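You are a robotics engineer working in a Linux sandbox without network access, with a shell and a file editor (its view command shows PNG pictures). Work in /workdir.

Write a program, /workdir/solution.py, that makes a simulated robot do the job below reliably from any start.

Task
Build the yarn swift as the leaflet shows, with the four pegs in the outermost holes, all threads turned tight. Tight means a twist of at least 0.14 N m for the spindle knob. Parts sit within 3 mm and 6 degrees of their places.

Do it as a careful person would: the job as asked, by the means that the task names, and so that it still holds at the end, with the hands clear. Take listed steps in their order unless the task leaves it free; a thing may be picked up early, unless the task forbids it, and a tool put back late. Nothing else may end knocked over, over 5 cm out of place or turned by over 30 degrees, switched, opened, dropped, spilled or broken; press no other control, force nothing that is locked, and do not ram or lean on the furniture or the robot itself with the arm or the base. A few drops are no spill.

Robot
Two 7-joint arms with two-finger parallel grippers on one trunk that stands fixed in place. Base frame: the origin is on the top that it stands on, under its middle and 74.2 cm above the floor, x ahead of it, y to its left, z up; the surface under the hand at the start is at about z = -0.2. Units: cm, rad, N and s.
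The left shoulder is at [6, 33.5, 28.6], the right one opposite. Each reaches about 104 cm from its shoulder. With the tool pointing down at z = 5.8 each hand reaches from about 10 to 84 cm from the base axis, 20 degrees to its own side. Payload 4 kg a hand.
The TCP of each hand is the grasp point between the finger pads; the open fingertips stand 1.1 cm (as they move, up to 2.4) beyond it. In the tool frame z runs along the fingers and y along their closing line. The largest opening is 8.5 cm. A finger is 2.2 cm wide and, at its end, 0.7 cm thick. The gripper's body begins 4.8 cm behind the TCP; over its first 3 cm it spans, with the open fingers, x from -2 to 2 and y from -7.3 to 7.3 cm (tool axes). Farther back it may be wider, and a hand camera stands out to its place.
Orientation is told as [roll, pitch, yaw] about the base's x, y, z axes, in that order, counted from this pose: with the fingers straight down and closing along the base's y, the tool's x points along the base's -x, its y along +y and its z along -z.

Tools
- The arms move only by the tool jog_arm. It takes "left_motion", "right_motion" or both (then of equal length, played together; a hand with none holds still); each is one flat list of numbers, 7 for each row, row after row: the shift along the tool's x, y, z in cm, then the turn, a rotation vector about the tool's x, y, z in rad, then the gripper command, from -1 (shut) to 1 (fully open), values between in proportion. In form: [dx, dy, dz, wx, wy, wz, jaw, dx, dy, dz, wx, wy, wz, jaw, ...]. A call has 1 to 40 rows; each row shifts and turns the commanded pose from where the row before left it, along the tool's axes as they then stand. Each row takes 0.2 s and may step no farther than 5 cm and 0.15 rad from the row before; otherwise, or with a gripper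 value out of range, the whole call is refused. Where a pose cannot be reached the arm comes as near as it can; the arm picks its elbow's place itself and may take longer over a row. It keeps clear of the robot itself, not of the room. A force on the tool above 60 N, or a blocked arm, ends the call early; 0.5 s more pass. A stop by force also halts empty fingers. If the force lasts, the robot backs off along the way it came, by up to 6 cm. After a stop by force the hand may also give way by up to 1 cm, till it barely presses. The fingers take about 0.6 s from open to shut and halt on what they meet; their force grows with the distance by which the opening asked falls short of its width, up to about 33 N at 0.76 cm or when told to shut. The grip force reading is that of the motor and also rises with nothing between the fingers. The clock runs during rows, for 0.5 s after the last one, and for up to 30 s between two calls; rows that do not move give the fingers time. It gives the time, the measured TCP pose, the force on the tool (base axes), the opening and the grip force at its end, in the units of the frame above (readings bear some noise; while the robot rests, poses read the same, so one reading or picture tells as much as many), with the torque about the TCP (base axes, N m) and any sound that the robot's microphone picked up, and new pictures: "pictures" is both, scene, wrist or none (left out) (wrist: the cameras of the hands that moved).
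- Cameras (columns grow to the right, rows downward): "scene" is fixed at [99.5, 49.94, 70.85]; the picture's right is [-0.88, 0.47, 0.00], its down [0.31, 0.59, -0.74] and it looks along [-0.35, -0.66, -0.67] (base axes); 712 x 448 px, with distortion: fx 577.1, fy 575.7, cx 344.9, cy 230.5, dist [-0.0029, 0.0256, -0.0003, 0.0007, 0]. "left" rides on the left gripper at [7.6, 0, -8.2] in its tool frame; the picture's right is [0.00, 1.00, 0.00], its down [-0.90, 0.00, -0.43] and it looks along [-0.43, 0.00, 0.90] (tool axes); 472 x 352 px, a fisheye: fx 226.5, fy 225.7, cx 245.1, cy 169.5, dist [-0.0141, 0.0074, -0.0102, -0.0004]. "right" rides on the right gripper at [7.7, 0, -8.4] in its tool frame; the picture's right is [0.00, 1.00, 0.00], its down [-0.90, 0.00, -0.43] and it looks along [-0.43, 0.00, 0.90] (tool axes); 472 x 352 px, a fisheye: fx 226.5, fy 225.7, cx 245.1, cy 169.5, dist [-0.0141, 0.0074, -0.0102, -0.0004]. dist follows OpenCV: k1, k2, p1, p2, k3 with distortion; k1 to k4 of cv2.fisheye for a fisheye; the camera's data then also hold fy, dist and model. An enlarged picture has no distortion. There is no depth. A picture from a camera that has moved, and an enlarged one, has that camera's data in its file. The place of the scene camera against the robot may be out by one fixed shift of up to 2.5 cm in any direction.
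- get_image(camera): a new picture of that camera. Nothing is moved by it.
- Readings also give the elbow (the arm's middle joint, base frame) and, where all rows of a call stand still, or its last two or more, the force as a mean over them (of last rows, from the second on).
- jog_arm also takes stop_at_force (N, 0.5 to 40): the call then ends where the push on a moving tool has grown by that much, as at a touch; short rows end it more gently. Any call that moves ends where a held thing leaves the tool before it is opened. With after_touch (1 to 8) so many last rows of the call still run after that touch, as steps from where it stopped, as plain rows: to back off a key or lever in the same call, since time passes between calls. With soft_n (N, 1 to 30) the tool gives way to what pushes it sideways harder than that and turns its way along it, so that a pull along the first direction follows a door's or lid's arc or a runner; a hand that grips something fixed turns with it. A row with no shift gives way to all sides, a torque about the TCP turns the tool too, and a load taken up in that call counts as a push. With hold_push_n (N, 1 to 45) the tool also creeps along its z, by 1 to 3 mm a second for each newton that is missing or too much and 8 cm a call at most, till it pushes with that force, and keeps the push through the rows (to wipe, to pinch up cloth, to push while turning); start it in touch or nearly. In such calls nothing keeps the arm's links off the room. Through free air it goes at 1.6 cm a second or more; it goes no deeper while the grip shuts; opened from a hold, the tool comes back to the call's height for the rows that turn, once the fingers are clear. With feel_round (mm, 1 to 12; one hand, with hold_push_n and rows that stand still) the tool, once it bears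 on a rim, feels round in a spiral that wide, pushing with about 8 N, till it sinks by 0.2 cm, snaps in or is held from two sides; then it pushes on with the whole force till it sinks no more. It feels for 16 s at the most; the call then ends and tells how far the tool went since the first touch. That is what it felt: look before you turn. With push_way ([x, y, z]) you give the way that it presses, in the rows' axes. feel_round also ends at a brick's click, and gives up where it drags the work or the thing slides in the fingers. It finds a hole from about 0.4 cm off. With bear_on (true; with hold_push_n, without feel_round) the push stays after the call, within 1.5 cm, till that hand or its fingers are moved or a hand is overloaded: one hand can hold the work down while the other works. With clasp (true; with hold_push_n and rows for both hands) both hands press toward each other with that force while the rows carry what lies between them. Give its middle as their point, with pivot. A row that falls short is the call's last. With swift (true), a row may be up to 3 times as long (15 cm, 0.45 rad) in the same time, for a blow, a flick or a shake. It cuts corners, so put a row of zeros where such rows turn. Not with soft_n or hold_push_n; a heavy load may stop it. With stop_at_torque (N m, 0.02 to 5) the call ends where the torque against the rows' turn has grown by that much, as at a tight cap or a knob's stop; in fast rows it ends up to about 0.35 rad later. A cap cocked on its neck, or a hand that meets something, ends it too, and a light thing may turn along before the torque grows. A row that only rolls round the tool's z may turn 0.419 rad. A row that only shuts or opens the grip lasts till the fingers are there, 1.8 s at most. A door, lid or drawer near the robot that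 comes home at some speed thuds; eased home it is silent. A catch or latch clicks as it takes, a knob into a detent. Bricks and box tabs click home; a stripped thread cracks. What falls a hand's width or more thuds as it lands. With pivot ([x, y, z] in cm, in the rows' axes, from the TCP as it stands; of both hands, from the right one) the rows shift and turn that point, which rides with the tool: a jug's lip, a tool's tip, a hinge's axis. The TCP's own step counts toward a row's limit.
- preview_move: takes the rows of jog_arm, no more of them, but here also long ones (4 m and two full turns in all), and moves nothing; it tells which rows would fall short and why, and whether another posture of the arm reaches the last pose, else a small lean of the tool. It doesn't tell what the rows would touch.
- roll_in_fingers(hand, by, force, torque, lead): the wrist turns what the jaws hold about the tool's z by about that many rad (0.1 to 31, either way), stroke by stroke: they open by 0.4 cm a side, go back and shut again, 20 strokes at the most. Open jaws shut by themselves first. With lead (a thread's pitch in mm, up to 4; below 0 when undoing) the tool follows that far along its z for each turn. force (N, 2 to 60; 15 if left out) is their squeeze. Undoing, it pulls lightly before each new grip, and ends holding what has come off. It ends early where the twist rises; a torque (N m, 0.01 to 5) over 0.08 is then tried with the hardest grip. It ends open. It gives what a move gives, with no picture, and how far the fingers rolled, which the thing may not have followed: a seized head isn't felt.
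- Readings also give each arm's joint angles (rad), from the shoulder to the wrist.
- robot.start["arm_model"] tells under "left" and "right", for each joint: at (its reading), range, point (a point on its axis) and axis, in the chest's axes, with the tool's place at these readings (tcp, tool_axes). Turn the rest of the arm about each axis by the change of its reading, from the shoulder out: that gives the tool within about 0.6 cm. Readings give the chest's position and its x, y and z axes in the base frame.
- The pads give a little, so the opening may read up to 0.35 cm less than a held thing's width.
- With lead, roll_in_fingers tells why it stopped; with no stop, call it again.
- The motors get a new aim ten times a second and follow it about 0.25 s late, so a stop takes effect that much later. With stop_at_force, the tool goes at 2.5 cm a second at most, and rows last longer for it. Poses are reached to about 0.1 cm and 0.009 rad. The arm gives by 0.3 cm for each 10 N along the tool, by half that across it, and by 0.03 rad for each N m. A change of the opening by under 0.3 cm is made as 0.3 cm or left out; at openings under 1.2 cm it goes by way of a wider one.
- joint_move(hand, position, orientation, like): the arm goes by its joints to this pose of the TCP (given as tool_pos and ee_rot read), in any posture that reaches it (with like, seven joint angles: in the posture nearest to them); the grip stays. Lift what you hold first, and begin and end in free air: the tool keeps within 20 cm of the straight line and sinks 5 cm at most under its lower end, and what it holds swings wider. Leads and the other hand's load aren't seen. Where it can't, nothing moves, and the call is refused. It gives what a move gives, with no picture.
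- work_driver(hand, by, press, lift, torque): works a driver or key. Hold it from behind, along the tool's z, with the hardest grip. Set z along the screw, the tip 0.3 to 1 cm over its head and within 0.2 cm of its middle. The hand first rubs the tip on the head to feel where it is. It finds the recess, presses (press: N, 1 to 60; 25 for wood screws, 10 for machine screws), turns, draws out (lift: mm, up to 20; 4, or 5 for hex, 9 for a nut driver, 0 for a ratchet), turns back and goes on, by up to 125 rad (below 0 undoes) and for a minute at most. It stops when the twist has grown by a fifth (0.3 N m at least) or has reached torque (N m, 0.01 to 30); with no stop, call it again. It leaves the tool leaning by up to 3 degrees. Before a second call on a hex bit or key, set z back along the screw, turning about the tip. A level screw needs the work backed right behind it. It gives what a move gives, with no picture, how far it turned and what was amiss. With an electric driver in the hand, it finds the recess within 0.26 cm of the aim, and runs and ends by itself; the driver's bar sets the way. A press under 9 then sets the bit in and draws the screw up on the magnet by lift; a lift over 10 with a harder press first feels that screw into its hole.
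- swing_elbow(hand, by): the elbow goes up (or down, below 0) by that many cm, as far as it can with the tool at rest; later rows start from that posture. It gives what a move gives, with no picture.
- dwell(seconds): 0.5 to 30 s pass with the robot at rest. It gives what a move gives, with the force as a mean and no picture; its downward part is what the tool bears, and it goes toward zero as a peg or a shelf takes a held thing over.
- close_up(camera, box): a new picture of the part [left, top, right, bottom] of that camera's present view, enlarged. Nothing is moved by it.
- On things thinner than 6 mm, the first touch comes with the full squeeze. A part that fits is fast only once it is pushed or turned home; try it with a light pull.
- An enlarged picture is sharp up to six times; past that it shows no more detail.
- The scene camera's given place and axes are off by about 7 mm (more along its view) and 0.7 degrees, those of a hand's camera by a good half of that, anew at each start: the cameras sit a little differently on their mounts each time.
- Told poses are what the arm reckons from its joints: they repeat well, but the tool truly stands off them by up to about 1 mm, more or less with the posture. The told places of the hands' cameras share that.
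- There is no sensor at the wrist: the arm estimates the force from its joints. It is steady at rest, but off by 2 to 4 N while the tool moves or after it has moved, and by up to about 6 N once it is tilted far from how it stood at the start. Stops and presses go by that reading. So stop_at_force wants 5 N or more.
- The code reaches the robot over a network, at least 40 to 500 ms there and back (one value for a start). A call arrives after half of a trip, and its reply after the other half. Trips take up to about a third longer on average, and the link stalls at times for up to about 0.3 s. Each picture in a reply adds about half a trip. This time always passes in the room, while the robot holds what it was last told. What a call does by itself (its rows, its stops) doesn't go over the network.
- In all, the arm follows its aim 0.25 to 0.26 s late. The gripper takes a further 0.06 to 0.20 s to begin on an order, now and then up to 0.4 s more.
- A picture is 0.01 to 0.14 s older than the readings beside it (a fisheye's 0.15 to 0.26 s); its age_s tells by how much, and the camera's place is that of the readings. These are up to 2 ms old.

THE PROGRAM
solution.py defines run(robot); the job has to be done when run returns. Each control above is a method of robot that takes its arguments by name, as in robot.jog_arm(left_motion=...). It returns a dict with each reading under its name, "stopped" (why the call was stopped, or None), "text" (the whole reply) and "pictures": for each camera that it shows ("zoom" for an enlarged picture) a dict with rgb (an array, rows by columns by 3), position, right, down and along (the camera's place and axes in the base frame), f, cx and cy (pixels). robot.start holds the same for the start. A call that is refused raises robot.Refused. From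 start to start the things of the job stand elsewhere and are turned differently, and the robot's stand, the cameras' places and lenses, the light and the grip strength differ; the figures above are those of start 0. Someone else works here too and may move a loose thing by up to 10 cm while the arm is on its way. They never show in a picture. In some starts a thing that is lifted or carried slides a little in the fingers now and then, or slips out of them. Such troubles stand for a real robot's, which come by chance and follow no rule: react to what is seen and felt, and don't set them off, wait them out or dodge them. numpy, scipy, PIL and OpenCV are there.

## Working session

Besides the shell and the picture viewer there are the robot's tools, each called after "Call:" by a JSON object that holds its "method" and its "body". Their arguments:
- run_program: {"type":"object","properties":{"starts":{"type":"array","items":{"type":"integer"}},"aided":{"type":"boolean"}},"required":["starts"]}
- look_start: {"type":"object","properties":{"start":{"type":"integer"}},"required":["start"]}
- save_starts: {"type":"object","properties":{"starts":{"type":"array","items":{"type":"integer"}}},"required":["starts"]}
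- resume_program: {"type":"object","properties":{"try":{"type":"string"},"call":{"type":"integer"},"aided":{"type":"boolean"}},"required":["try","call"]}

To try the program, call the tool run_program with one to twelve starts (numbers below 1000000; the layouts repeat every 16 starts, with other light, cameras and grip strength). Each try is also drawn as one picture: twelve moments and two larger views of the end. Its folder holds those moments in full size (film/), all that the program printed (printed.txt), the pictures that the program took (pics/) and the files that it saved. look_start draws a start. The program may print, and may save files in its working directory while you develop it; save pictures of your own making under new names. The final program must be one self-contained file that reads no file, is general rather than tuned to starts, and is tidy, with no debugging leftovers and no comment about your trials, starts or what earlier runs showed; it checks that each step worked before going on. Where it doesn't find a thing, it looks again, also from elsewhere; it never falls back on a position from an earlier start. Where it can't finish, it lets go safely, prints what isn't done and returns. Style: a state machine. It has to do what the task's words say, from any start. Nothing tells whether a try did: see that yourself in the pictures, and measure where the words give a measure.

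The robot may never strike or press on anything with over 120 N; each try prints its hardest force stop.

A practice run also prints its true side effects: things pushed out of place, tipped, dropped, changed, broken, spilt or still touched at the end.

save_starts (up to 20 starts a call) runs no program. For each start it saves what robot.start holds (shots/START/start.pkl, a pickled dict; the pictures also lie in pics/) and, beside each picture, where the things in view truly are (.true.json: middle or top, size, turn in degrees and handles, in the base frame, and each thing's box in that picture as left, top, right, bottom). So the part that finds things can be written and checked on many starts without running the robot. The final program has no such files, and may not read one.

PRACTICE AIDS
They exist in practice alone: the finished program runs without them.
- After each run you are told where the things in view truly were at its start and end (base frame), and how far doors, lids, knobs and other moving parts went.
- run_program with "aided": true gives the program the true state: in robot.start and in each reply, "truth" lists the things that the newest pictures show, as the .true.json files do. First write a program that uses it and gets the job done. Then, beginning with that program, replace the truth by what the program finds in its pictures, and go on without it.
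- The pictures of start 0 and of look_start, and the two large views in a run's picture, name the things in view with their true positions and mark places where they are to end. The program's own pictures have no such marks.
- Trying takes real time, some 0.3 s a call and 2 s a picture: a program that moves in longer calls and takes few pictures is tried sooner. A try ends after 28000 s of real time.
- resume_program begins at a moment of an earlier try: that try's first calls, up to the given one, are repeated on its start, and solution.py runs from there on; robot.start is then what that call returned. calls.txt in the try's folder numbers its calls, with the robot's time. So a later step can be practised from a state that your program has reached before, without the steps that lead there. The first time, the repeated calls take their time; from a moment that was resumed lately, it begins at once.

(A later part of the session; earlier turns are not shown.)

```bash
cd /workdir && cat src/c_view.py src/d1_calib.py src/d2_fit.py src/d3_find.py
```

```text
# ---------------------------------------------------------------- pictures

class View:
    """A hand camera's picture. `fix` corrects the told pose of the camera."""

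    def __init__(self, picture, fix, tool, gap):
        self.picture, self.rgb = picture, picture["rgb"].astype(np.float32)
        axes = np.column_stack([picture[k] for k in ("right", "down", "along")])
        self.told = pose(picture["position"], Rotation.from_matrix(axes).as_matrix())
        self.pose = self.told @ fix
        self.focal = np.array([picture["f"], picture.get("fy", picture["f"])])
        self.centre = np.array([picture["cx"], picture["cy"]]) - 0.5
        self.fisheye = picture["dist"] if picture.get("model") == "fisheye" else None
        self.tool, self.gap = tool, gap

    def project(self, points):
        """Pixels of points, and which of them lie within the picture."""
        local = apply(inverse(self.pose), np.asarray(points, float))
        off_axis = norm(local[..., :2]) + 1e-9
        angle = np.arctan2(off_axis, local[..., 2])
        if self.fisheye is None:
            radius = np.tan(np.minimum(angle, 1.4))
        else:
            a = np.minimum(angle, 1.3)
            radius = a * (1 + a * a * np.polyval(self.fisheye[::-1], a * a))
        pixels = self.centre + self.focal * local[..., :2] * (radius / off_axis)[..., None]
        size = np.array(self.rgb.shape[1::-1])
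        return pixels, (angle < 1.02) & np.all((pixels > 2) & (pixels < size - 3), axis=-1)

    def sample(self, pixels, image=None):
        return cv2.remap(self.rgb if image is None else image, pixels.astype(np.float32), None,
                         cv2.INTER_LINEAR, borderMode=cv2.BORDER_REPLICATE)

    @cached_property
    def open_area(self):
        """1 where the picture shows something other than the hand itself."""
        mask = np.ones(self.rgb.shape[:2], np.uint8)
        for middle, half in hand_boxes(self.gap)[:9]:
            pixels, _ = self.project(apply(self.tool, middle + half * BOX_GRID))
            cv2.fillConvexPoly(mask, cv2.convexHull(pixels.round().astype(np.int32)), 0)
        return mask

    @cached_property
    def slopes(self):
        """The colours' gradients along columns and rows, in units of what grain and texture give."""
        smooth = blur(np.sqrt(self.rgb + 12), 1.3 if self.fisheye is None else 0.6)
        slopes = [cv2.Scharr(smooth, -1, *order) for order in ((1, 0), (0, 1))]
        size = np.hypot(norm(slopes[0]), norm(slopes[1]))
        grain = 2 * np.percentile(size[20:200, 100:-100], 35) + 0.5
        return [slope * self.open_area[..., None] / np.float32(grain) for slope in slopes]

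    def shows(self, points):
        """Pixels of points, and which are neither outside the picture nor behind the hand."""
        pixels, inside = self.project(points)
        index = np.where(inside[..., None], pixels, 0).astype(int)
        return pixels, inside & (self.open_area[index[..., 1], index[..., 0]] > 0)

    def merit(self, points):
        """Greater where the points are seen from near and from straight above."""
        sight = self.pose[:3, 3] - points
        return 30 * np.maximum(sight[..., 2], 0) ** 3 / norm(sight) ** 4

    def in_hand(self):
        """The same picture in the frame of the tool that took it, with the hand not masked out."""
        view = View(self.picture, np.eye(4), np.eye(4), self.gap)
        view.pose, view.open_area = inverse(self.tool) @ self.pose, np.ones_like(self.open_area)
        return view

    def from_above(self, points):
        """The picture redrawn on a grid of points, and where that is valid."""
        pixels, valid = self.shows(points)
        return self.sample(pixels), valid


def grid(frame, half_x, half_y, step):
    """Points on the x-y plane of a frame: rows along y, columns along x."""
    x, y = np.meshgrid(np.arange(-half_x, half_x, step), np.arange(-half_y, half_y, step))
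    return apply(frame, np.dstack([x, y, np.zeros_like(x)]))


def blur(image, sigma):
    return cv2.GaussianBlur(np.asarray(image, np.float32), (0, 0), sigma)


def vertex(before, here, after):
    """Where a parabola through three samples peaks, counted from the middle one."""
    return np.clip(0.5 * (after - before) / np.maximum(2 * here - before - after, 1e-9), -1, 1)


# ---------------------------------------------------------------- camera calibration

def felt_texture(view, points, on_board):
    """The fine pattern of the felt on a grid of points; zero where there is no felt in sight."""
    image, valid = view.from_above(points)
    valid &= on_board & (unit(view.pose[:3, 3] - points)[..., 2] > 0.62)
    if valid.sum() < 100:
        return np.zeros(valid.shape, np.float32)
    levels = np.log(image + 10)
    blue, shade = blur(levels[..., 2] - levels[..., 0], 1), levels.mean(-1)
    felt = valid & (blue > np.percentile(blue[valid], 65) - 0.2)
    felt &= np.abs(blur(shade, 1) - blur(shade, 4)) < 0.09
    felt = cv2.erode(felt.astype(np.float32), np.ones((5, 5)))
    fine, coarse = (blur(shade * felt, s) / (blur(felt, s) + 1e-6) for s in (1, 4))
    return (fine - coarse) * felt


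def felt_matches(views, board, reach, step=0.125, half=15):
    """Spots of felt seen in two views: the views' numbers and the two lines of sight."""
    points = grid(board.pose, board.shape.half[0] + 2, board.shape.half[1] + 2, step)
    on_board = board.distance(points - 0.45 * Z) < -0.35
    textures = [felt_texture(view, points, on_board) for view in views]
    reach, matches = int(reach / step), []
    spots = [range(half + reach, n - half - reach, half) for n in on_board.shape]
    for (i, j), row, col in product(combinations(range(len(views)), 2), *spots):
        patch, window = (textures[k][row - n:row + n, col - n:col + n]
                         for k, n in ((i, half), (j, half + reach)))
        if np.mean(patch != 0) < 0.7 or np.mean(window != 0) < 0.5:
            continue
        score = cv2.matchTemplate(window, patch, cv2.TM_CCORR_NORMED)
        _, best, _, (u, v) = cv2.minMaxLoc(score)
        if best > 0.55 and 0 < min(u, v) and max(u, v) < 2 * reach:
            shift = np.array([u + vertex(*score[v, u - 1:u + 2]), v + vertex(*score[v - 1:v + 2, u])])
            spot = points[row, col]
            twin = spot + board.pose[:3, :2] @ (shift - reach) * step
            matches.append(((i, j), (apply(inverse(views[i].pose), spot), apply(inverse(views[j].pose), twin))))
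    return [np.array(column) for column in zip(*matches)]


def calibrate(views, board):
    """Correct one camera's place so that its views agree on the felt. Returns it and the felt's height."""
    told = np.array([view.told for view in views])
    height, found = board.place[2], np.zeros(6)
    for reach in (1.75, 0.5):
        matches = felt_matches(views, board.at(shifted(board.pose, (height - board.place[2]) * Z)), reach)
        if not matches or len(matches[0]) < 25:
            raise Setback("too little of the felt is in sight")
        pairs, rays = matches

        def misfit(values):
            cameras = (told @ pose(values[:3], values[3:6]))[pairs]
            eyes, ways = cameras[..., :3, 3], np.einsum("nkij,nkj->nki", cameras[..., :3, :3], rays)
            hits = eyes + ways * ((values[6] - eyes[..., 2]) / ways[..., 2])[..., None]
            return np.r_[(hits[:, 0] - hits[:, 1])[:, :2].ravel(), 0.05 * values[:3], 2 * values[3:6]]

        values = np.r_[found, height]
        for loss, scale in (("soft_l1", 0.1), ("cauchy", 0.07)):
            values = least_squares(misfit, values, loss=loss, f_scale=scale).x
        found, height = values[:6], values[6]
        for view in views:
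            view.pose = view.told @ pose(found[:3], found[3:])
    note("calib", len(pairs), values[:3], values[3:6] * 1000, height, np.median(np.abs(misfit(values))))  # dev
    return pose(found[:3], found[3:]), height


# ---------------------------------------------------------------- measuring by edges

SIGHT_STEPS = 0.04 + 14 * np.linspace(0, 1, 40) ** 2


def edges_in_sight(body, view, others, most=320):
    """Points and directions of the body's edges that nothing hides from a view."""
    eye = view.pose[:3, 3]
    points, along = np.hsplit(body.edges(eye), 2)
    keep = np.flatnonzero(view.shows(points)[1] & (norm(np.cross(unit(eye - points), along)) > 0.3))
    keep = keep[::len(keep) // (2 * most) + 1]
    if len(keep):
        sight = points[keep, None] + unit(eye - points[keep])[:, None] * SIGHT_STEPS[:, None]
        keep = keep[(body.distance(sight).min(1) > -0.008) & (distance_to(others, sight, 0.1)[:, 4:].min(1) > 0)]
    return points[keep], along[keep]


def edge_evidence(body, view, others, reach):
    """For each edge point: the way across it, its scale, and offsets (cm) and strengths of edges nearby."""
    points, along = edges_in_sight(body, view, others)
    if len(points) < 8:
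        return None
    across = unit(np.cross(along, points - view.pose[:3, 3]))
    pixels, ahead, aside = (view.project(points + 0.01 * way)[0] for way in (0, along, across))
    tangent = unit(ahead - pixels)
    normal = tangent[:, ::-1] * (1, -1)
    per_cm = np.sum((aside - pixels) * normal, axis=1) / 0.01
    count = int(reach * np.median(np.abs(per_cm))) + 4
    steps = np.arange(-count, count + 1)
    probes = pixels[:, None] + steps[:, None] * normal[:, None]
    slope = np.stack([view.sample(probes, image) for image in view.slopes], -1)
    sharp, skew = (norm(np.einsum("nmcd,nd->nmc", slope, way)) for way in (normal, tangent))
    before, here, after = sharp[:, :-2], sharp[:, 1:-1], sharp[:, 2:]
    strength = here ** 2 / (here ** 2 + 1 + 6 * skew[:, 1:-1] ** 2) * (here >= before) * (here > after)
    strength *= 0.7 + 0.3 * here / (here + 4)
    offsets = (steps[1:-1] + vertex(before, here, after)) / per_cm[:, None]
    best = np.argsort(np.abs(offsets) / (20 * reach) - strength, axis=1)[:, :5]
    return (points, across, np.abs(per_cm),
            np.take_along_axis(offsets, best, 1), np.take_along_axis(strength, best, 1))


def fit(body, views, shift, turn, others=(), about=None, growth=0.0):
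    """Move a body until its edges lie on those in the views.

    `shift`, `turn` and `growth` tell how far off it may be, along the axes of the frame `about`.
    """
    about = pose(body.middle, body.pose[:3, :3]) if about is None else about
    spread = np.r_[np.broadcast_to(shift, 3), np.broadcast_to(turn, 3), growth] + 1e-6
    relative, values = inverse(about) @ body.pose, np.zeros(7)
    reach = np.clip(2 * max(spread[:3].max(), 2 * spread[3:6].max()), 0.3, 4)
    trials = np.random.default_rng(0).normal(size=(40, 7)) * np.linspace(0, 1.1, 40)[:, None] ** 0.4
    result, last = Body(body.shape, body.pose), False
    while True:
        seen = [e for e in (edge_evidence(result, view, others, reach) for view in views) if e]
        if not seen:
            return Body(body.shape, body.pose)
        points, across, per_cm, offsets, strength = (np.concatenate(column) for column in zip(*seen))
        frame = result.pose @ inverse(relative)
        points, across = apply(inverse(frame), points), across @ frame[:3, :3]
        lever = np.c_[across, np.cross(points, across), np.sum(points * across, axis=1)] * spread
        outer = (lever[:, :, None] * lever[:, None]).reshape(-1, 49)
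        steps = trials * np.minimum(1, 0.5 * reach / (np.abs(lever).max(0) + 1e-9))
        steps = steps[:1 if last else None]
        for width in np.geomspace(reach / 4, reach / 9, 10):
            variance = width ** 2 + (0.6 / per_cm) ** 2
            miss = offsets.T[:, None].copy() - steps @ lever.T
            match = strength.T[:, None] * np.exp(-0.5 * np.minimum(miss ** 2 / variance, 60))
            weight = 0.25 * match / ((match.sum(0) + 0.2) * variance)
            stiffness = (weight.sum(0) @ outer).reshape(-1, 7, 7) + np.eye(7)
            pull = np.sum(weight * miss, axis=0) @ lever - (values + steps)
            steps = steps + np.linalg.solve(stiffness, pull[..., None])[..., 0]
        facing = across ** 2 + 0.001
        support = np.cbrt(np.prod(match.max(0) @ facing / facing.sum(0), axis=1))
        globals()['_D'] = (match.max(0) @ facing / facing.sum(0))[0]  # dev
        best = np.argmax(support - 0.002 * norm(values + steps) ** 2)
        values, change = values + steps[best], steps[best] * spread
        result = Body(body.shape, frame @ pose(change[:3], change[3:6]) @ relative,
                      support[best] * min(1, len(points) / 30), 1 + change[6])
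        if last or growth:
            return result
        reach, last = max(reach / 2.5, 0.15), reach < 0.4


# ---------------------------------------------------------------- finding things

def edge_field(views, points):
    """Edges that the views show on a level grid, as complex numbers at twice their angle."""
    field, total = 0, 1e-3
    for view in views:
        image, valid = view.from_above(points)
        smooth = blur(np.sqrt(image + 12), 0.7)
        slope = cv2.Sobel(smooth, -1, 1, 0) + 1j * cv2.Sobel(smooth, -1, 0, 1)
        doubled = -np.sum(slope ** 2, axis=-1)
        weight = cv2.erode(valid.astype(np.uint8), np.ones((5, 5))) * view.merit(points)
        field, total = field + weight * doubled / (np.abs(doubled) + 12), total + weight
    return field / total


def outline(body):
    """A body's edges as seen from straight above."""
    edges = body.edges(body.middle + (0.1, 0, 300))
    edges = edges[::len(edges) // 500 + 1]
    return edges[body.distance(edges[:, None, :3] + np.outer((0.5, 0.9, 1.5), Z)).min(1) > 0.02]


def match_outlines(bodies, views, ground, count):
    """Shift bodies (one shape, variously turned) over a grid, to where their outlines suit the views best."""
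    outlines, pace = [outline(body) for body in bodies], (ground[0, 1] - ground[0, 0])[:2]
    size = [fft.next_fast_len(n + int(norm(bodies[0].shape.half) / norm(pace))) for n in ground.shape[:2]]
    soften = np.exp(-20 * np.add.outer(fft.fftfreq(size[0]) ** 2, fft.fftfreq(size[1]) ** 2))
    field = edge_field(views, ground + np.median(outlines[0][:, 2]) * Z)
    spectrum = (fft.fft2(field, size) * soften).astype(np.complex64)
    marks = [(np.round(e[:, 1::-1] / norm(pace)).astype(int), (e[:, 3] + 1j * e[:, 4]) ** 2) for e in outlines]
    best, which = np.zeros(field.shape, np.float32), np.zeros(field.shape, int)
    for number, (cells, ways) in enumerate(marks):
        template = np.zeros(size, np.complex64)
        np.add.at(template, tuple(cells.T), ways / len(ways))
        score = fft.ifft2(spectrum * fft.fft2(template).conj()).real[:best.shape[0], :best.shape[1]]
        which[score > best] = number
        best = np.maximum(best, score)
    peaks = np.argwhere((best == cv2.dilate(best, np.ones((9, 9)))) & (best > 0.3 * best.max()))
    field, matches = fft.ifft2(spectrum), []
    for peak in map(tuple, peaks):
        # Stripes match an outline along one direction only, so the weaker direction counts too.
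        cells, ways = marks[which[peak]]
        seen = field[tuple(((cells + peak) % size).T)]
        weight = np.abs(ways) - (ways * np.exp(-1j * np.angle(seen.sum()))).real + 1e-6
        score = (best[peak] + np.average((seen * ways.conj()).real, weights=weight)) / 2
        matches.append((which[peak], pose(ground[peak], bearing(pace) * Z) @ bodies[which[peak]].pose, score))
    return sorted(matches, key=lambda match: -match[2])[:count]


def size_board(frame, scale, views, doubts, height_doubt):
    """Fit the board's pose and size, trusting the last result more each round."""
    for doubt in doubts:
        board = fit(Body(kit(scale)["board"], frame), views, (doubt, doubt, height_doubt),
                    (0, 0, doubt / 40), about=frame, growth=doubt / 40)
        frame, scale = board.pose, scale * board.growth
    return Body(kit(scale)["board"], frame, board.support), scale


def find_board(views, height, height_doubt):
    """The board and the kit's scale."""
    scales, yaws = (0.9, 0.925, 0.95, 0.975, 1.0, 1.025), np.arange(0, np.pi, 0.025)
    bodies = [Body(shape, pose(turn=yaw * Z)) for shape in (kit(s)["board"] for s in scales) for yaw in yaws]
    matches, found = match_outlines(bodies, views, grid(pose((52, 0, height)), 55, 70, 0.5), 4), []
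    for (number, frame, score), flip, slide in product(matches, (0, np.pi), (0, 3)):
        if score > 0.75 * matches[0][2]:
            board, scale = size_board(frame @ pose(turn=flip * Z) @ pose(slide * X), scales[number // len(yaws)],
                                      views, (1.0, 0.6, 0.3 + height_doubt, 0.3), height_doubt)
            found.append((score * board.support, board, scale))
    note([(round(float(a), 2), round(float(b.support), 2)) for a, b, _ in found])  # dev
    return max(found, key=lambda entry: entry[0])[1:]


def best_views(body, views, count=4):
    """The views that show a body best."""
    points = apply(body.pose, body.shape.middle + body.shape.half * BOX_GRID[::4])
    return sorted(views, key=lambda view: -np.mean(view.merit(points) * view.shows(points)[1]))[:count]


def resting(shape, turn):
    """A body, so turned, that rests on z = 0 with its middle over the origin."""
    frame = pose(turn=turn)
    return Body(shape, shifted(frame, -at_height(apply(frame, shape.middle), apply(frame, shape.skin)[:, 2].min())))


def overlaps(body, others):
    core = apply(body.pose, 0.6 * body.shape.skin + 0.4 * body.shape.middle)
    return np.mean(distance_to(others, core) < 0) > 0.1


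# Bounds of brightness and of the log ratios of red to green and of green to blue.
RED_WOOD = (80, 0.17, 0.05), (215, 0.8, 0.8)
DARK_WOOD = (25, 0.04, 0.0), (160, 0.45, 0.35)
COLOURS = {
    "base": RED_WOOD, "cross foot": RED_WOOD, "dark arm": DARK_WOOD, "bush": DARK_WOOD,
    "pale arm": ((175, -0.03, 0.05), (270, 0.2, 0.5)),
    "collar": ((160, -0.08, -0.08), (270, 0.1, 0.12)),
    "knob": ((70, -0.05, -0.05), (270, 0.4, 1.2)),
    "peg": ((45, 0.25, 0.15), (180, 0.8, 0.9)),
}


def colour_match(kind, body, views):
    """From 0.4 to 1, by how well what lies within the body's outline has the colour of its kind."""
    points, matches = apply(body.pose, 0.7 * body.shape.skin + 0.3 * body.shape.middle), []
    for view in views:
        pixels, shown = view.shows(points)
        if shown.any():
            red, green, blue = np.median(view.sample(pixels[None])[0, shown], axis=0) + 8
            colour = np.array([(red + green + blue) / 3, np.log(red / green), np.log(green / blue)])
            matches.append(np.exp(-norm((colour - np.clip(colour, *COLOURS[kind])) / (35, 0.08, 0.08)) ** 2))
    return 0.4 + 0.6 * np.mean(matches or 0)


def measure(kind, body, views, others, doubts):
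    """Fit a part, trusting the last result more each round. Its support also counts the colour."""
    half = body.shape.half
    turn = np.array([0.6, 0.6, 0 if isinstance(body.shape, Turned) else 0.8]) / np.sqrt(half @ half - half ** 2)
    for doubt in doubts:
        body = fit(body, views, doubt, doubt * turn, others)
    body.support *= colour_match(kind, body, views)
    return body


def rolls_of(kind):
    """The turns about its x at which a part may come to rest."""
    return {"base": (0,), "peg": (np.pi / 2, 0), "bush": (0, 0.5, np.pi / 2), "collar": (0, 0.45),
            "knob": (0, 0.5, np.pi / 2, np.pi)}.get(kind, (0, 0.33))


def sightings(kind, shape, views, ground, others, count=4):
    """Where a part may lie on a grid of points, the likeliest first."""
    found, long = [], shape.half.max()
    for roll in rolls_of(kind):
        level = abs(np.sin(roll)) < 0.1
        yaws = [0] if level and isinstance(shape, Turned) else np.arange(0, (2 - level) * np.pi, 0.45 / long)
        rolled = resting(shape, roll * X)
        bodies = [rolled.at(pose(turn=yaw * Z) @ rolled.pose) for yaw in yaws]
        guesses = [Body(shape, frame, score) for _, frame, score in match_outlines(bodies, views, ground, 15 * count)]
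        guesses = [guess for guess in guesses if not overlaps(guess, others)]
        guesses.sort(key=lambda guess: -guess.support * colour_match(kind, guess, best_views(guess, views, 2)))
        # A lying part has much the same outline when turned by right angles.
        twins = [guess.turned(k * np.pi / 2 * Z) for guess in guesses[:2 * (roll == np.pi / 2)] for k in (1, 2, 3)]
        found += [measure(kind, guess, best_views(guess, views), others, (0.6, 0.3)) for guess in guesses[:count] + twins]
    return sorted((body for body in found if not overlaps(body, others)), key=lambda body: -body.support)
```

```bash
cd /workdir && cat src/e_arm.py src/f_bench.py
```

```text
# ---------------------------------------------------------------- arms

WIDE_OPEN = 8.5
WRIST = 31.0
REACH = 72.3


def split(tool):
    """A tool's attitude as the heading of its camera side and a swing from straight down."""
    lean = swing(-Z, tool[:3, 2])
    return bearing(pose(turn=-lean)[:3, :3] @ tool[:3, 0]), lean


def blend(a, b, share):
    step = inverse(a) @ b
    return a @ pose(share * step[:3, 3], share * rotvec(step))


class Arm:
    """One arm with its gripper and camera. `aim` is the commanded pose, `tool` the read one."""

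    def __init__(self, robot, side):
        self.robot, self.side = robot, side
        self.sign = 1 if side == "left" else -1
        start = robot.start
        self.shoulder = np.add(start["arm_model"][side]["point"][1], start["chest position"])
        self.opening, self.fix = WIDE_OPEN, np.eye(4)
        self.read(start)
        self.aim = self.tool
        self.first_view = self.view_of(start["pictures"][side])
        self.mount = inverse(self.tool) @ self.first_view.told

    def read(self, reply):
        reading = lambda name: np.array(reply[f"{self.side}_{name}"])
        turn = Rotation.from_euler("xyz", reading("ee_rot")).as_matrix() @ np.diag([-1, 1, -1])
        self.tool = pose(reading("tool_pos"), turn)
        self.gap, self.force = float(reading("finger_gap")), reading("force")
        self.moment, self.joints = reading("moment"), reading("joint angles")
        self.roll = -self.sign * self.joints[6]
        return reply

    def twist(self, tool):
        """About the last joint's angle; it is zero with the camera away from the shoulder."""
        wrist = apply(tool, -WRIST * Z) - self.shoulder
        return wrap(split(tool)[0] - bearing(wrist))

    def strain(self, tool):
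        """How awkward a pose is for this arm; infinite where it is out of reach."""
        wrist = apply(tool, -WRIST * Z) - self.shoulder
        stretch, twist = norm(wrist), abs(self.twist(tool))
        across = -self.sign * tool[1, 3]
        if not 30 < stretch < REACH or twist > 2.4 or across > 32:
            return np.inf
        slope = np.arcsin(wrist[2] / stretch) - np.arccos((stretch ** 2 - 785) / (62.9 * stretch))
        forearm = np.cos(slope) * compass(bearing(wrist)) + np.sin(slope) * Z
        bend = np.arccos(forearm @ tool[:3, 2])
        if bend > 1.95:
            return np.inf
        return 0.1 * twist ** 2 + max(stretch - 66, 0) ** 2 / 30 + 3 * max(0.4 - bend, 0) + max(across - 15, 0) / 20

    def route(self, start, goals, step=4.5):
        """Poses a row apart that lead through the goals, without winding the wrist over its stop."""
        poses, twist = [start], self.twist(start)
        if start is self.aim:
            twist = self.roll + wrap(twist - self.roll)
        for goal in goals:
            origin = poses[-1]
            (heading, lean), (last_heading, last_lean) = split(origin), split(goal)
            turn = self.twist(goal) - twist
            twist += turn
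            turn += wrap(last_heading - heading - turn)
            shift = goal[:3, 3] - origin[:3, 3]
            rows = int(max(norm(shift) / step, np.hypot(turn, norm(last_lean - lean)) / 0.14)) + 1
            while True:
                leg = [pose(origin[:3, 3] + k * shift, lean + k * (last_lean - lean))
                       @ tool_pose((0, 0, 0), heading + k * turn) for k in np.linspace(0, 1, rows + 1)]
                if max(norm(rotvec(inverse(a) @ b)) for a, b in zip(leg, leg[1:])) < 0.149:
                    break
                rows += 1
            poses += leg[1:]
        return poses[1:]

    def move(self, *goals, step=4.5, opening=None, rest=0, **options):
        """Go through the goals. Returns why the robot stopped early, or None."""
        poses = self.route(self.aim, goals, step)
        poses += [poses[-1] if poses else self.aim] * rest
        return self.follow(poses or [self.aim], opening, **options)

    def go(self, *goals, **options):
        """A move that has to arrive."""
        stopped = self.move(*goals, rest=1, **options)
        if stopped:
            raise Setback(stopped)

    def follow(self, poses, opening=None, **options):
        if opening is not None:
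            self.opening = np.clip(opening, 0, WIDE_OPEN)
        for first in range(0, len(poses), 40):
            path = [self.aim] + poses[first:first + 40]
            steps = [inverse(a) @ b for a, b in zip(path, path[1:])]
            rows = [[*s[:3, 3], *rotvec(s), 2 * self.opening / WIDE_OPEN - 1] for s in steps]
            motion = {f"{self.side}_motion": np.round(rows, 6).ravel().tolist()}
            stopped = self.read(self.robot.jog_arm(**motion, **options))["stopped"]
            if stopped:
                self.aim = self.tool
                return stopped
            self.aim = blend(path[-1], self.tool, 0.3)
            if norm(path[-1][:3, 3] - self.tool[:3, 3]) > 1.5:
                self.aim = self.tool
                return "the arm fell short"
        return None

    def spin(self, by, pace, **options):
        """Roll about the tool's z by `pace` a row. Returns why the robot stopped early, or None."""
        angles = np.r_[np.linspace(0, by, int(abs(by) / pace) + 2)[1:], by]
        stopped = self.follow([self.aim @ pose(turn=angle * Z) for angle in angles], **options)
        self.aim = self.tool
        return stopped

    def untangle(self):
        """Bring a shoulder that has turned over back to its usual posture, high in free air."""
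        if self.joints[1] > 0.05 and abs(self.joints[2]) < 1.3:
            return
        self.go(shifted(self.aim, max(0, 33 - self.aim[2, 3]) * Z))
        self.read(self.robot.joint_move(hand=self.side, position=[50, 30 * self.sign, 33], orientation=[0, 0, np.pi],
                                        like=[0, 0.4, 0, 1.4, 0, 1.3, 0]))
        self.aim = self.tool

    def view_of(self, picture):
        return View(picture, self.fix, self.tool, self.gap)

    def look(self):
        return self.view_of(self.robot.get_image(camera=self.side)["pictures"][self.side])

    def close_up(self, points, margin):
        """An enlarged picture that takes in the points and a margin (cm) round them."""
        eye = self.tool @ self.mount @ self.fix
        points = np.reshape(points, (-1, 3))
        pixels, _ = self.first_view.project(apply(self.first_view.pose @ inverse(eye), points))
        size = np.array(self.first_view.rgb.shape[1::-1])
        rim = margin * self.first_view.focal[0] / norm(points - eye[:3, 3]).min()
        half = np.clip(np.ptp(pixels, axis=0).max() / 2 + rim, 40, 140)
        middle = np.clip((pixels.min(0) + pixels.max(0)) / 2, half, size - half)
        box = np.r_[middle - half, middle + half].astype(int).tolist()
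        return self.view_of(self.robot.close_up(camera=self.side, box=box)["pictures"]["zoom"])

    def viewpoint(self, point, distance, twist, lean):
        """A tool pose from which the camera looks at the point, drawn in until it is in reach."""
        tool = tool_pose(point, bearing(point - self.shoulder) + twist, lean)
        tool = shifted(tool, point - apply(tool @ self.mount, distance * Z))
        for _ in range(40):
            wrist = apply(tool, -WRIST * Z) - self.shoulder
            if norm(wrist) < REACH - 3:
                break
            tool = shifted(tool, -compass(bearing(wrist)))
        return tool

    def rest_pose(self):
        return tool_pose(self.shoulder + (40, 17 * self.sign, 7), -0.6 * self.sign)


# ---------------------------------------------------------------- the bench

# The leaflet: height of each part's seat on the spindle (at scale 1) and its turn against the base.
STACK = {"cross foot": (0.0, np.pi / 2), "bush": (2.0, 0), "dark arm": (4.8, np.pi / 4),
         "pale arm": (4.8, 3 * np.pi / 4), "collar": (6.8, 0), "knob": (8.0, 0)}
PEGS = ("peg 1", "peg 2", "peg 3", "peg 4")
ARMS = ("dark arm", "pale arm")


def kind_of(name):
    return "peg" if name in PEGS else name


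class Relief:
    """Heights of all that is on the board. Slopes round it stand for the leaflet and other things."""

    CELL = 0.2
    CORNER = np.array([-80, -50])

    def __init__(self, board, bodies, slopes=True):
        self.frame, self.widened = inverse(board.pose), {}
        x, y = np.meshgrid(*[np.arange(low, -low, self.CELL, dtype=np.float32) for low in self.CORNER])
        behind = np.sign(self.frame[1, 3]) * y - board.shape.half[1] - 2.5
        beyond = np.abs(x) - board.shape.half[0] - 6
        self.heights = np.float32(slopes * np.maximum(np.clip(2.3 * behind, 0, 29), np.clip(beyond, 0, 15)) - 0.9)
        skins = [apply(self.frame, solid.skin) for body in bodies for solid in body.solids()]
        for skin in sorted(skins, key=lambda points: points[:, 2].max()):
            cv2.fillConvexPoly(self.heights, cv2.convexHull(self.cells(skin)), skin[:, 2].max())

    def cells(self, points):
        cells = np.round((points[:, :2] - self.CORNER) / self.CELL).astype(np.int32)
        return np.clip(cells, 0, np.int32(self.heights.shape[::-1]) - 1)

    def lift(self, points, beside, above):
        """How far the points must rise to be that far beside or above everything."""
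        if beside not in self.widened:
            size = 2 * round(beside / self.CELL) + 1
            self.widened[beside] = cv2.dilate(self.heights, cv2.getStructuringElement(cv2.MORPH_ELLIPSE, (size, size)))
        points = apply(self.frame, points)
        cols, rows = self.cells(points).T
        return np.max(self.widened[beside][rows, cols] + above - points[:, 2])


class Bench:
    """What is known of the board and the parts. `fitted` names those that are built in."""

    def __init__(self, board, scale):
        self.board, self.scale, self.kit = board, scale, kit(scale)
        self.parts, self.fitted = {}, ["base"]

    def without(self, *names):
        return [self.board] + [body for name, body in self.parts.items() if name not in names]

    def relief(self, *names):
        return Relief(self.board, self.without(*names))

    def ground_under(self, points):
        """The points of felt, or of table beside the board, that lie under these."""
        local = apply(inverse(self.board.pose), points)
        local[..., 2] = -self.scale * np.any(np.abs(local[..., :2]) > self.board.shape.half[:2], axis=-1)
        return apply(self.board.pose, local)

    def ground(self, middle, *half_size):
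        return self.ground_under(grid(pose(middle, self.board.pose[:3, :3]), *half_size, 0.25))

    def settled(self, body):
        """A part that seems nearly level is level, and one nearly on the ground is on it."""
        up = body.pose[:3, 2]
        if abs(up[2]) < 0.99:
            return body
        body = body.turned(swing(up, np.sign(up[2]) * Z))
        sink = self.ground_under(body.middle)[2] - body.skin[:, 2].min()
        return body.at(shifted(body.pose, sink * (abs(sink) < 0.3) * Z))

    def joined(self, names):
        return Body(Group(*[self.parts[name] for name in names]), pose())

    def displace(self, names, motion):
        for name in names:
            self.parts[name] = self.parts[name].at(motion @ self.parts[name].pose)

    def host(self, name, seat):
        """What a part's seat belongs to: an arm for a peg, else the swift as far as it is built."""
        if name in PEGS:
            return self.joined([min(ARMS, key=lambda arm: self.parts[arm].distance(seat[None, :3, 3])[0])])
        return self.joined([other for other in self.fitted if other != name])

    def rack_places(self):
        return [self.board.pose @ pose(self.scale * np.array([37.25, y, 2])) for y in (10.5, 3.5, -3.5, -10.5)]

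    def seats(self, name):
        """The poses in which a part may be fitted; of the pegs' holes, the farthest from the rack first."""
        if name in PEGS:
            holes = [self.parts[arm].pose @ pose(self.scale * np.array([x, 0, 2])) for arm in ARMS for x in (18, -18)]
            taken = [self.parts[peg].place for peg in PEGS if peg in self.fitted and peg != name]
            holes = [hole for hole in holes if all(norm(hole[:3, 3] - place) > 8 for place in taken)]
            return sorted(holes, key=lambda hole: hole[:3, 3] @ self.board.pose[:3, 0])
        if name == "pale arm":
            return [self.parts["dark arm"].pose @ pose(turn=np.pi / 2 * Z)]
        return [self.as_in_leaflet(name).pose]

    def as_in_leaflet(self, name):
        height, turn = STACK[name]
        return Body(self.kit[name], self.parts["base"].pose @ pose(self.scale * height * Z, turn * Z))

    def in_the_way(self, name):
        """Loose parts that lie where this one goes, or so near that they could not be gripped afterwards."""
        if not isinstance(self.kit[kind_of(name)], Bar):
            return []
        seated = self.as_in_leaflet(name)
        relief, room = Relief(self.board, [seated], False), 3.4 + 0.7 * STACK[name][0]
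        return [other for other in STACK if other != name and other not in self.fitted and
                max(relief.lift(self.parts[other].skin, 2.2, 0) * (name == "cross foot"),
                    relief.lift(self.parts[other].place[None], room, 0)) > 1]

    def lay_bys(self, name):
        """Poses on free felt between the arms: first upright, then lying in various directions."""
        shape, board = self.parts[name].shape, self.board
        swift = [self.as_in_leaflet(bar) for bar in ("cross foot",) + ARMS * (name in ("collar", "knob"))]
        relief, later = self.relief(name), Relief(board, swift, False)
        spots = grid(board.pose, *(board.shape.half[:2] - (10, 3.5)), 1).reshape(-1, 3)
        spots = spots[np.argsort(norm(spots - (board.place[0] - 2, 0, 0)))]
        yaws = np.arange(0, 2 * np.pi, np.pi / 4) + bearing(board.pose[:3, 0])
        if isinstance(shape, Bar):
            attitudes = [(0, yaw) for yaw in yaws[:4]]
        else:
            attitudes = [(0, 0)] * (name not in PEGS) + [(np.pi / 2, yaw) for yaw in yaws]
        for (roll, yaw), room in product(attitudes, (4.0, 2.4, 1.2)):
            body = resting(shape, pose(turn=yaw * Z)[:3, :3] @ pose(turn=roll * X)[:3, :3])
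            skin = body.skin
            for spot in spots:
                if relief.lift(skin + spot, room, 0) < 0.1 and later.lift(skin + spot, 2.2 * len(swift), 0) < 0.1:
                    yield shifted(body.pose, spot)
                    break


# ---------------------------------------------------------------- planning

LEANS = (0.0, 0.15, 0.35, 0.55, 0.8, -0.3, -0.55, -0.8)
BEST_LEAN = {"collar": 0.15, "knob": 0.0, "peg": 0.15}


@dataclass
class Plan:
    """The tool poses at which to pick a part and to put it, in its final place or aside."""
    cost: float
    arm: Arm
    pick: np.ndarray
    put: np.ndarray
    opening: float
    final: bool


def grip_width(shape):
    if isinstance(shape, Bar):
        return 2 * shape.half[1]
    return 2 * (shape.radius - shape.distance(np.array([shape.radius * X + shape.top / 2 * Z]))[0])


def grips(name, shape, final):
    """Tool poses in a part's frame, with their costs, in series from deep to shallow."""
    leans, shifts = ((0.0,), (0.0,)) if final and name == "knob" else (LEANS, (0.0, 0.5, -0.5))
    offsets = (0.0, 3.9, 6.0, 9.0)[final:] if isinstance(shape, Bar) else (0.0,)
    tip = fingertip(grip_width(shape))
    for lean, offset, shift in product(leans, offsets, shifts):
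        pinch = tool_pose((-offset, 0, shape.top / 2), 0, lean)
        cost = 2 * abs(lean - BEST_LEAN.get(kind_of(name), 0.35)) + 0.4 * (offset - offsets[0] + abs(shift))
        yield [(cost + 3 * (0.8 - depth) ** 2, pinch @ pose((shift, 0, depth - tip)))
               for depth in np.arange(0.8, -0.35, -0.1)]


def symmetries(name, shape):
    """The turns that leave a part as it was."""
    spins = [pose(turn=2 * np.pi * k * Z) for k in np.linspace(0, 1, 2 if isinstance(shape, Bar) else 24, False)]
    if name in ("bush", "collar"):
        spins += [pose(shape.top * Z, np.pi * X) @ spin for spin in spins]
    return spins


def crowding(relief, tool, width):
    """The cost of having the hand at a pose, and the opening that there is room for."""
    fingers, _ = hand_skin(width)
    if relief.lift(apply(tool, fingers), 0.2, 0.24) < 0:
        for cost, play, beside in ((0.0, 1.6, 1.0), (0.4, 1.6, 0.4), (1.5, 0.7, 0.2)):
            fingers, rest = (apply(tool, points) for points in hand_skin(width + play))
            if relief.lift(fingers, beside, 0.24) < 0 and relief.lift(rest, 1.2, 0.9) < 0:
                return cost, width + play
    return np.inf, None


def best_stance(arm, frames, grip, relief, width):
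    """Of a part's like poses, the one that suits a grip best: cost, that pose's number, opening."""
    best = np.inf, None, None
    for number, frame in enumerate(frames):
        tool = frame @ grip
        if tool[2, 2] < -0.5:
            cost = arm.strain(tool) + 2 * abs(tool[2, 1]) + 0.5 * (1 + tool[2, 2])
            if cost < best[0]:
                extra, opening = crowding(relief, tool, width)
                if cost + extra < best[0]:
                    best = cost + extra, number, opening
    return best


def plan_move(arms, relief, name, body, goals, final):
    """The best way to bring a part to one of the goals in one grip, or None."""
    turns, width, plans = symmetries(name, body.shape), grip_width(body.shape), []
    starts, ends = [body.pose @ turn for turn in turns], [goal @ turn for goal in goals for turn in turns]
    for arm, depths in product(arms, grips(name, body.shape, final)):
        for cost, grip in depths:
            if any(plan.cost < cost for plan in plans):
                break
            pick_cost, pick, opening = best_stance(arm, starts, grip, relief, width)
            put_cost, put, room = best_stance(arm, ends * (pick is not None), grip, relief, width)
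            if put is not None:
                cost += pick_cost + put_cost
                plans.append(Plan(cost, arm, starts[pick] @ grip, ends[put] @ grip, min(opening, room), final))
                break
    return min(plans, key=lambda plan: plan.cost, default=None)


def plan_for(arms, bench, name, due):
    """A plan to fit a part or, where it isn't due or one grip won't do, to lay it down better."""
    body, relief = bench.parts[name], bench.relief(name)
    seats = bench.seats(name)[:1] if due else [bench.as_in_leaflet(name).pose]

    def plan(start, goals, final=False):
        return plan_move(arms, relief, name, body.at(start), goals, final)

    direct = due and plan(body.pose, seats, True)
    if direct:
        return direct
    lay_bys = list(bench.lay_bys(name))
    upright = [lay_by for lay_by in lay_bys if tilt(lay_by) < 0.1]
    # A part that leans out of reach is gripped as if it stood straighter; it settles when let go.
    righting = swing(body.pose[:3, 2], Z)
    turns = [share * righting for share in ((0, 0.5, 0.75, 1.0) if 0.1 < norm(righting) < 0.7 else (0,))]
    options = []
    for lay_by in lay_bys:
        if options and tilt(lay_by) > 0.1 and upright:
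            break
        onward = plan(lay_by, seats, True) or tilt(lay_by) > 0.1 and plan(lay_by, upright)
        for turn in turns if onward else ():
            found = plan(body.turned(turn).pose, [shifted(lay_by, norm(turn) * body.shape.half[1] * Z)])
            if found:
                options.append((found.cost + onward.cost + 3 * norm(turn) ** 0.3, found))
    if not options:
        raise Setback(f"the {name} can't be gripped where it is")
    return min(options, key=lambda option: option[0])[1]
```

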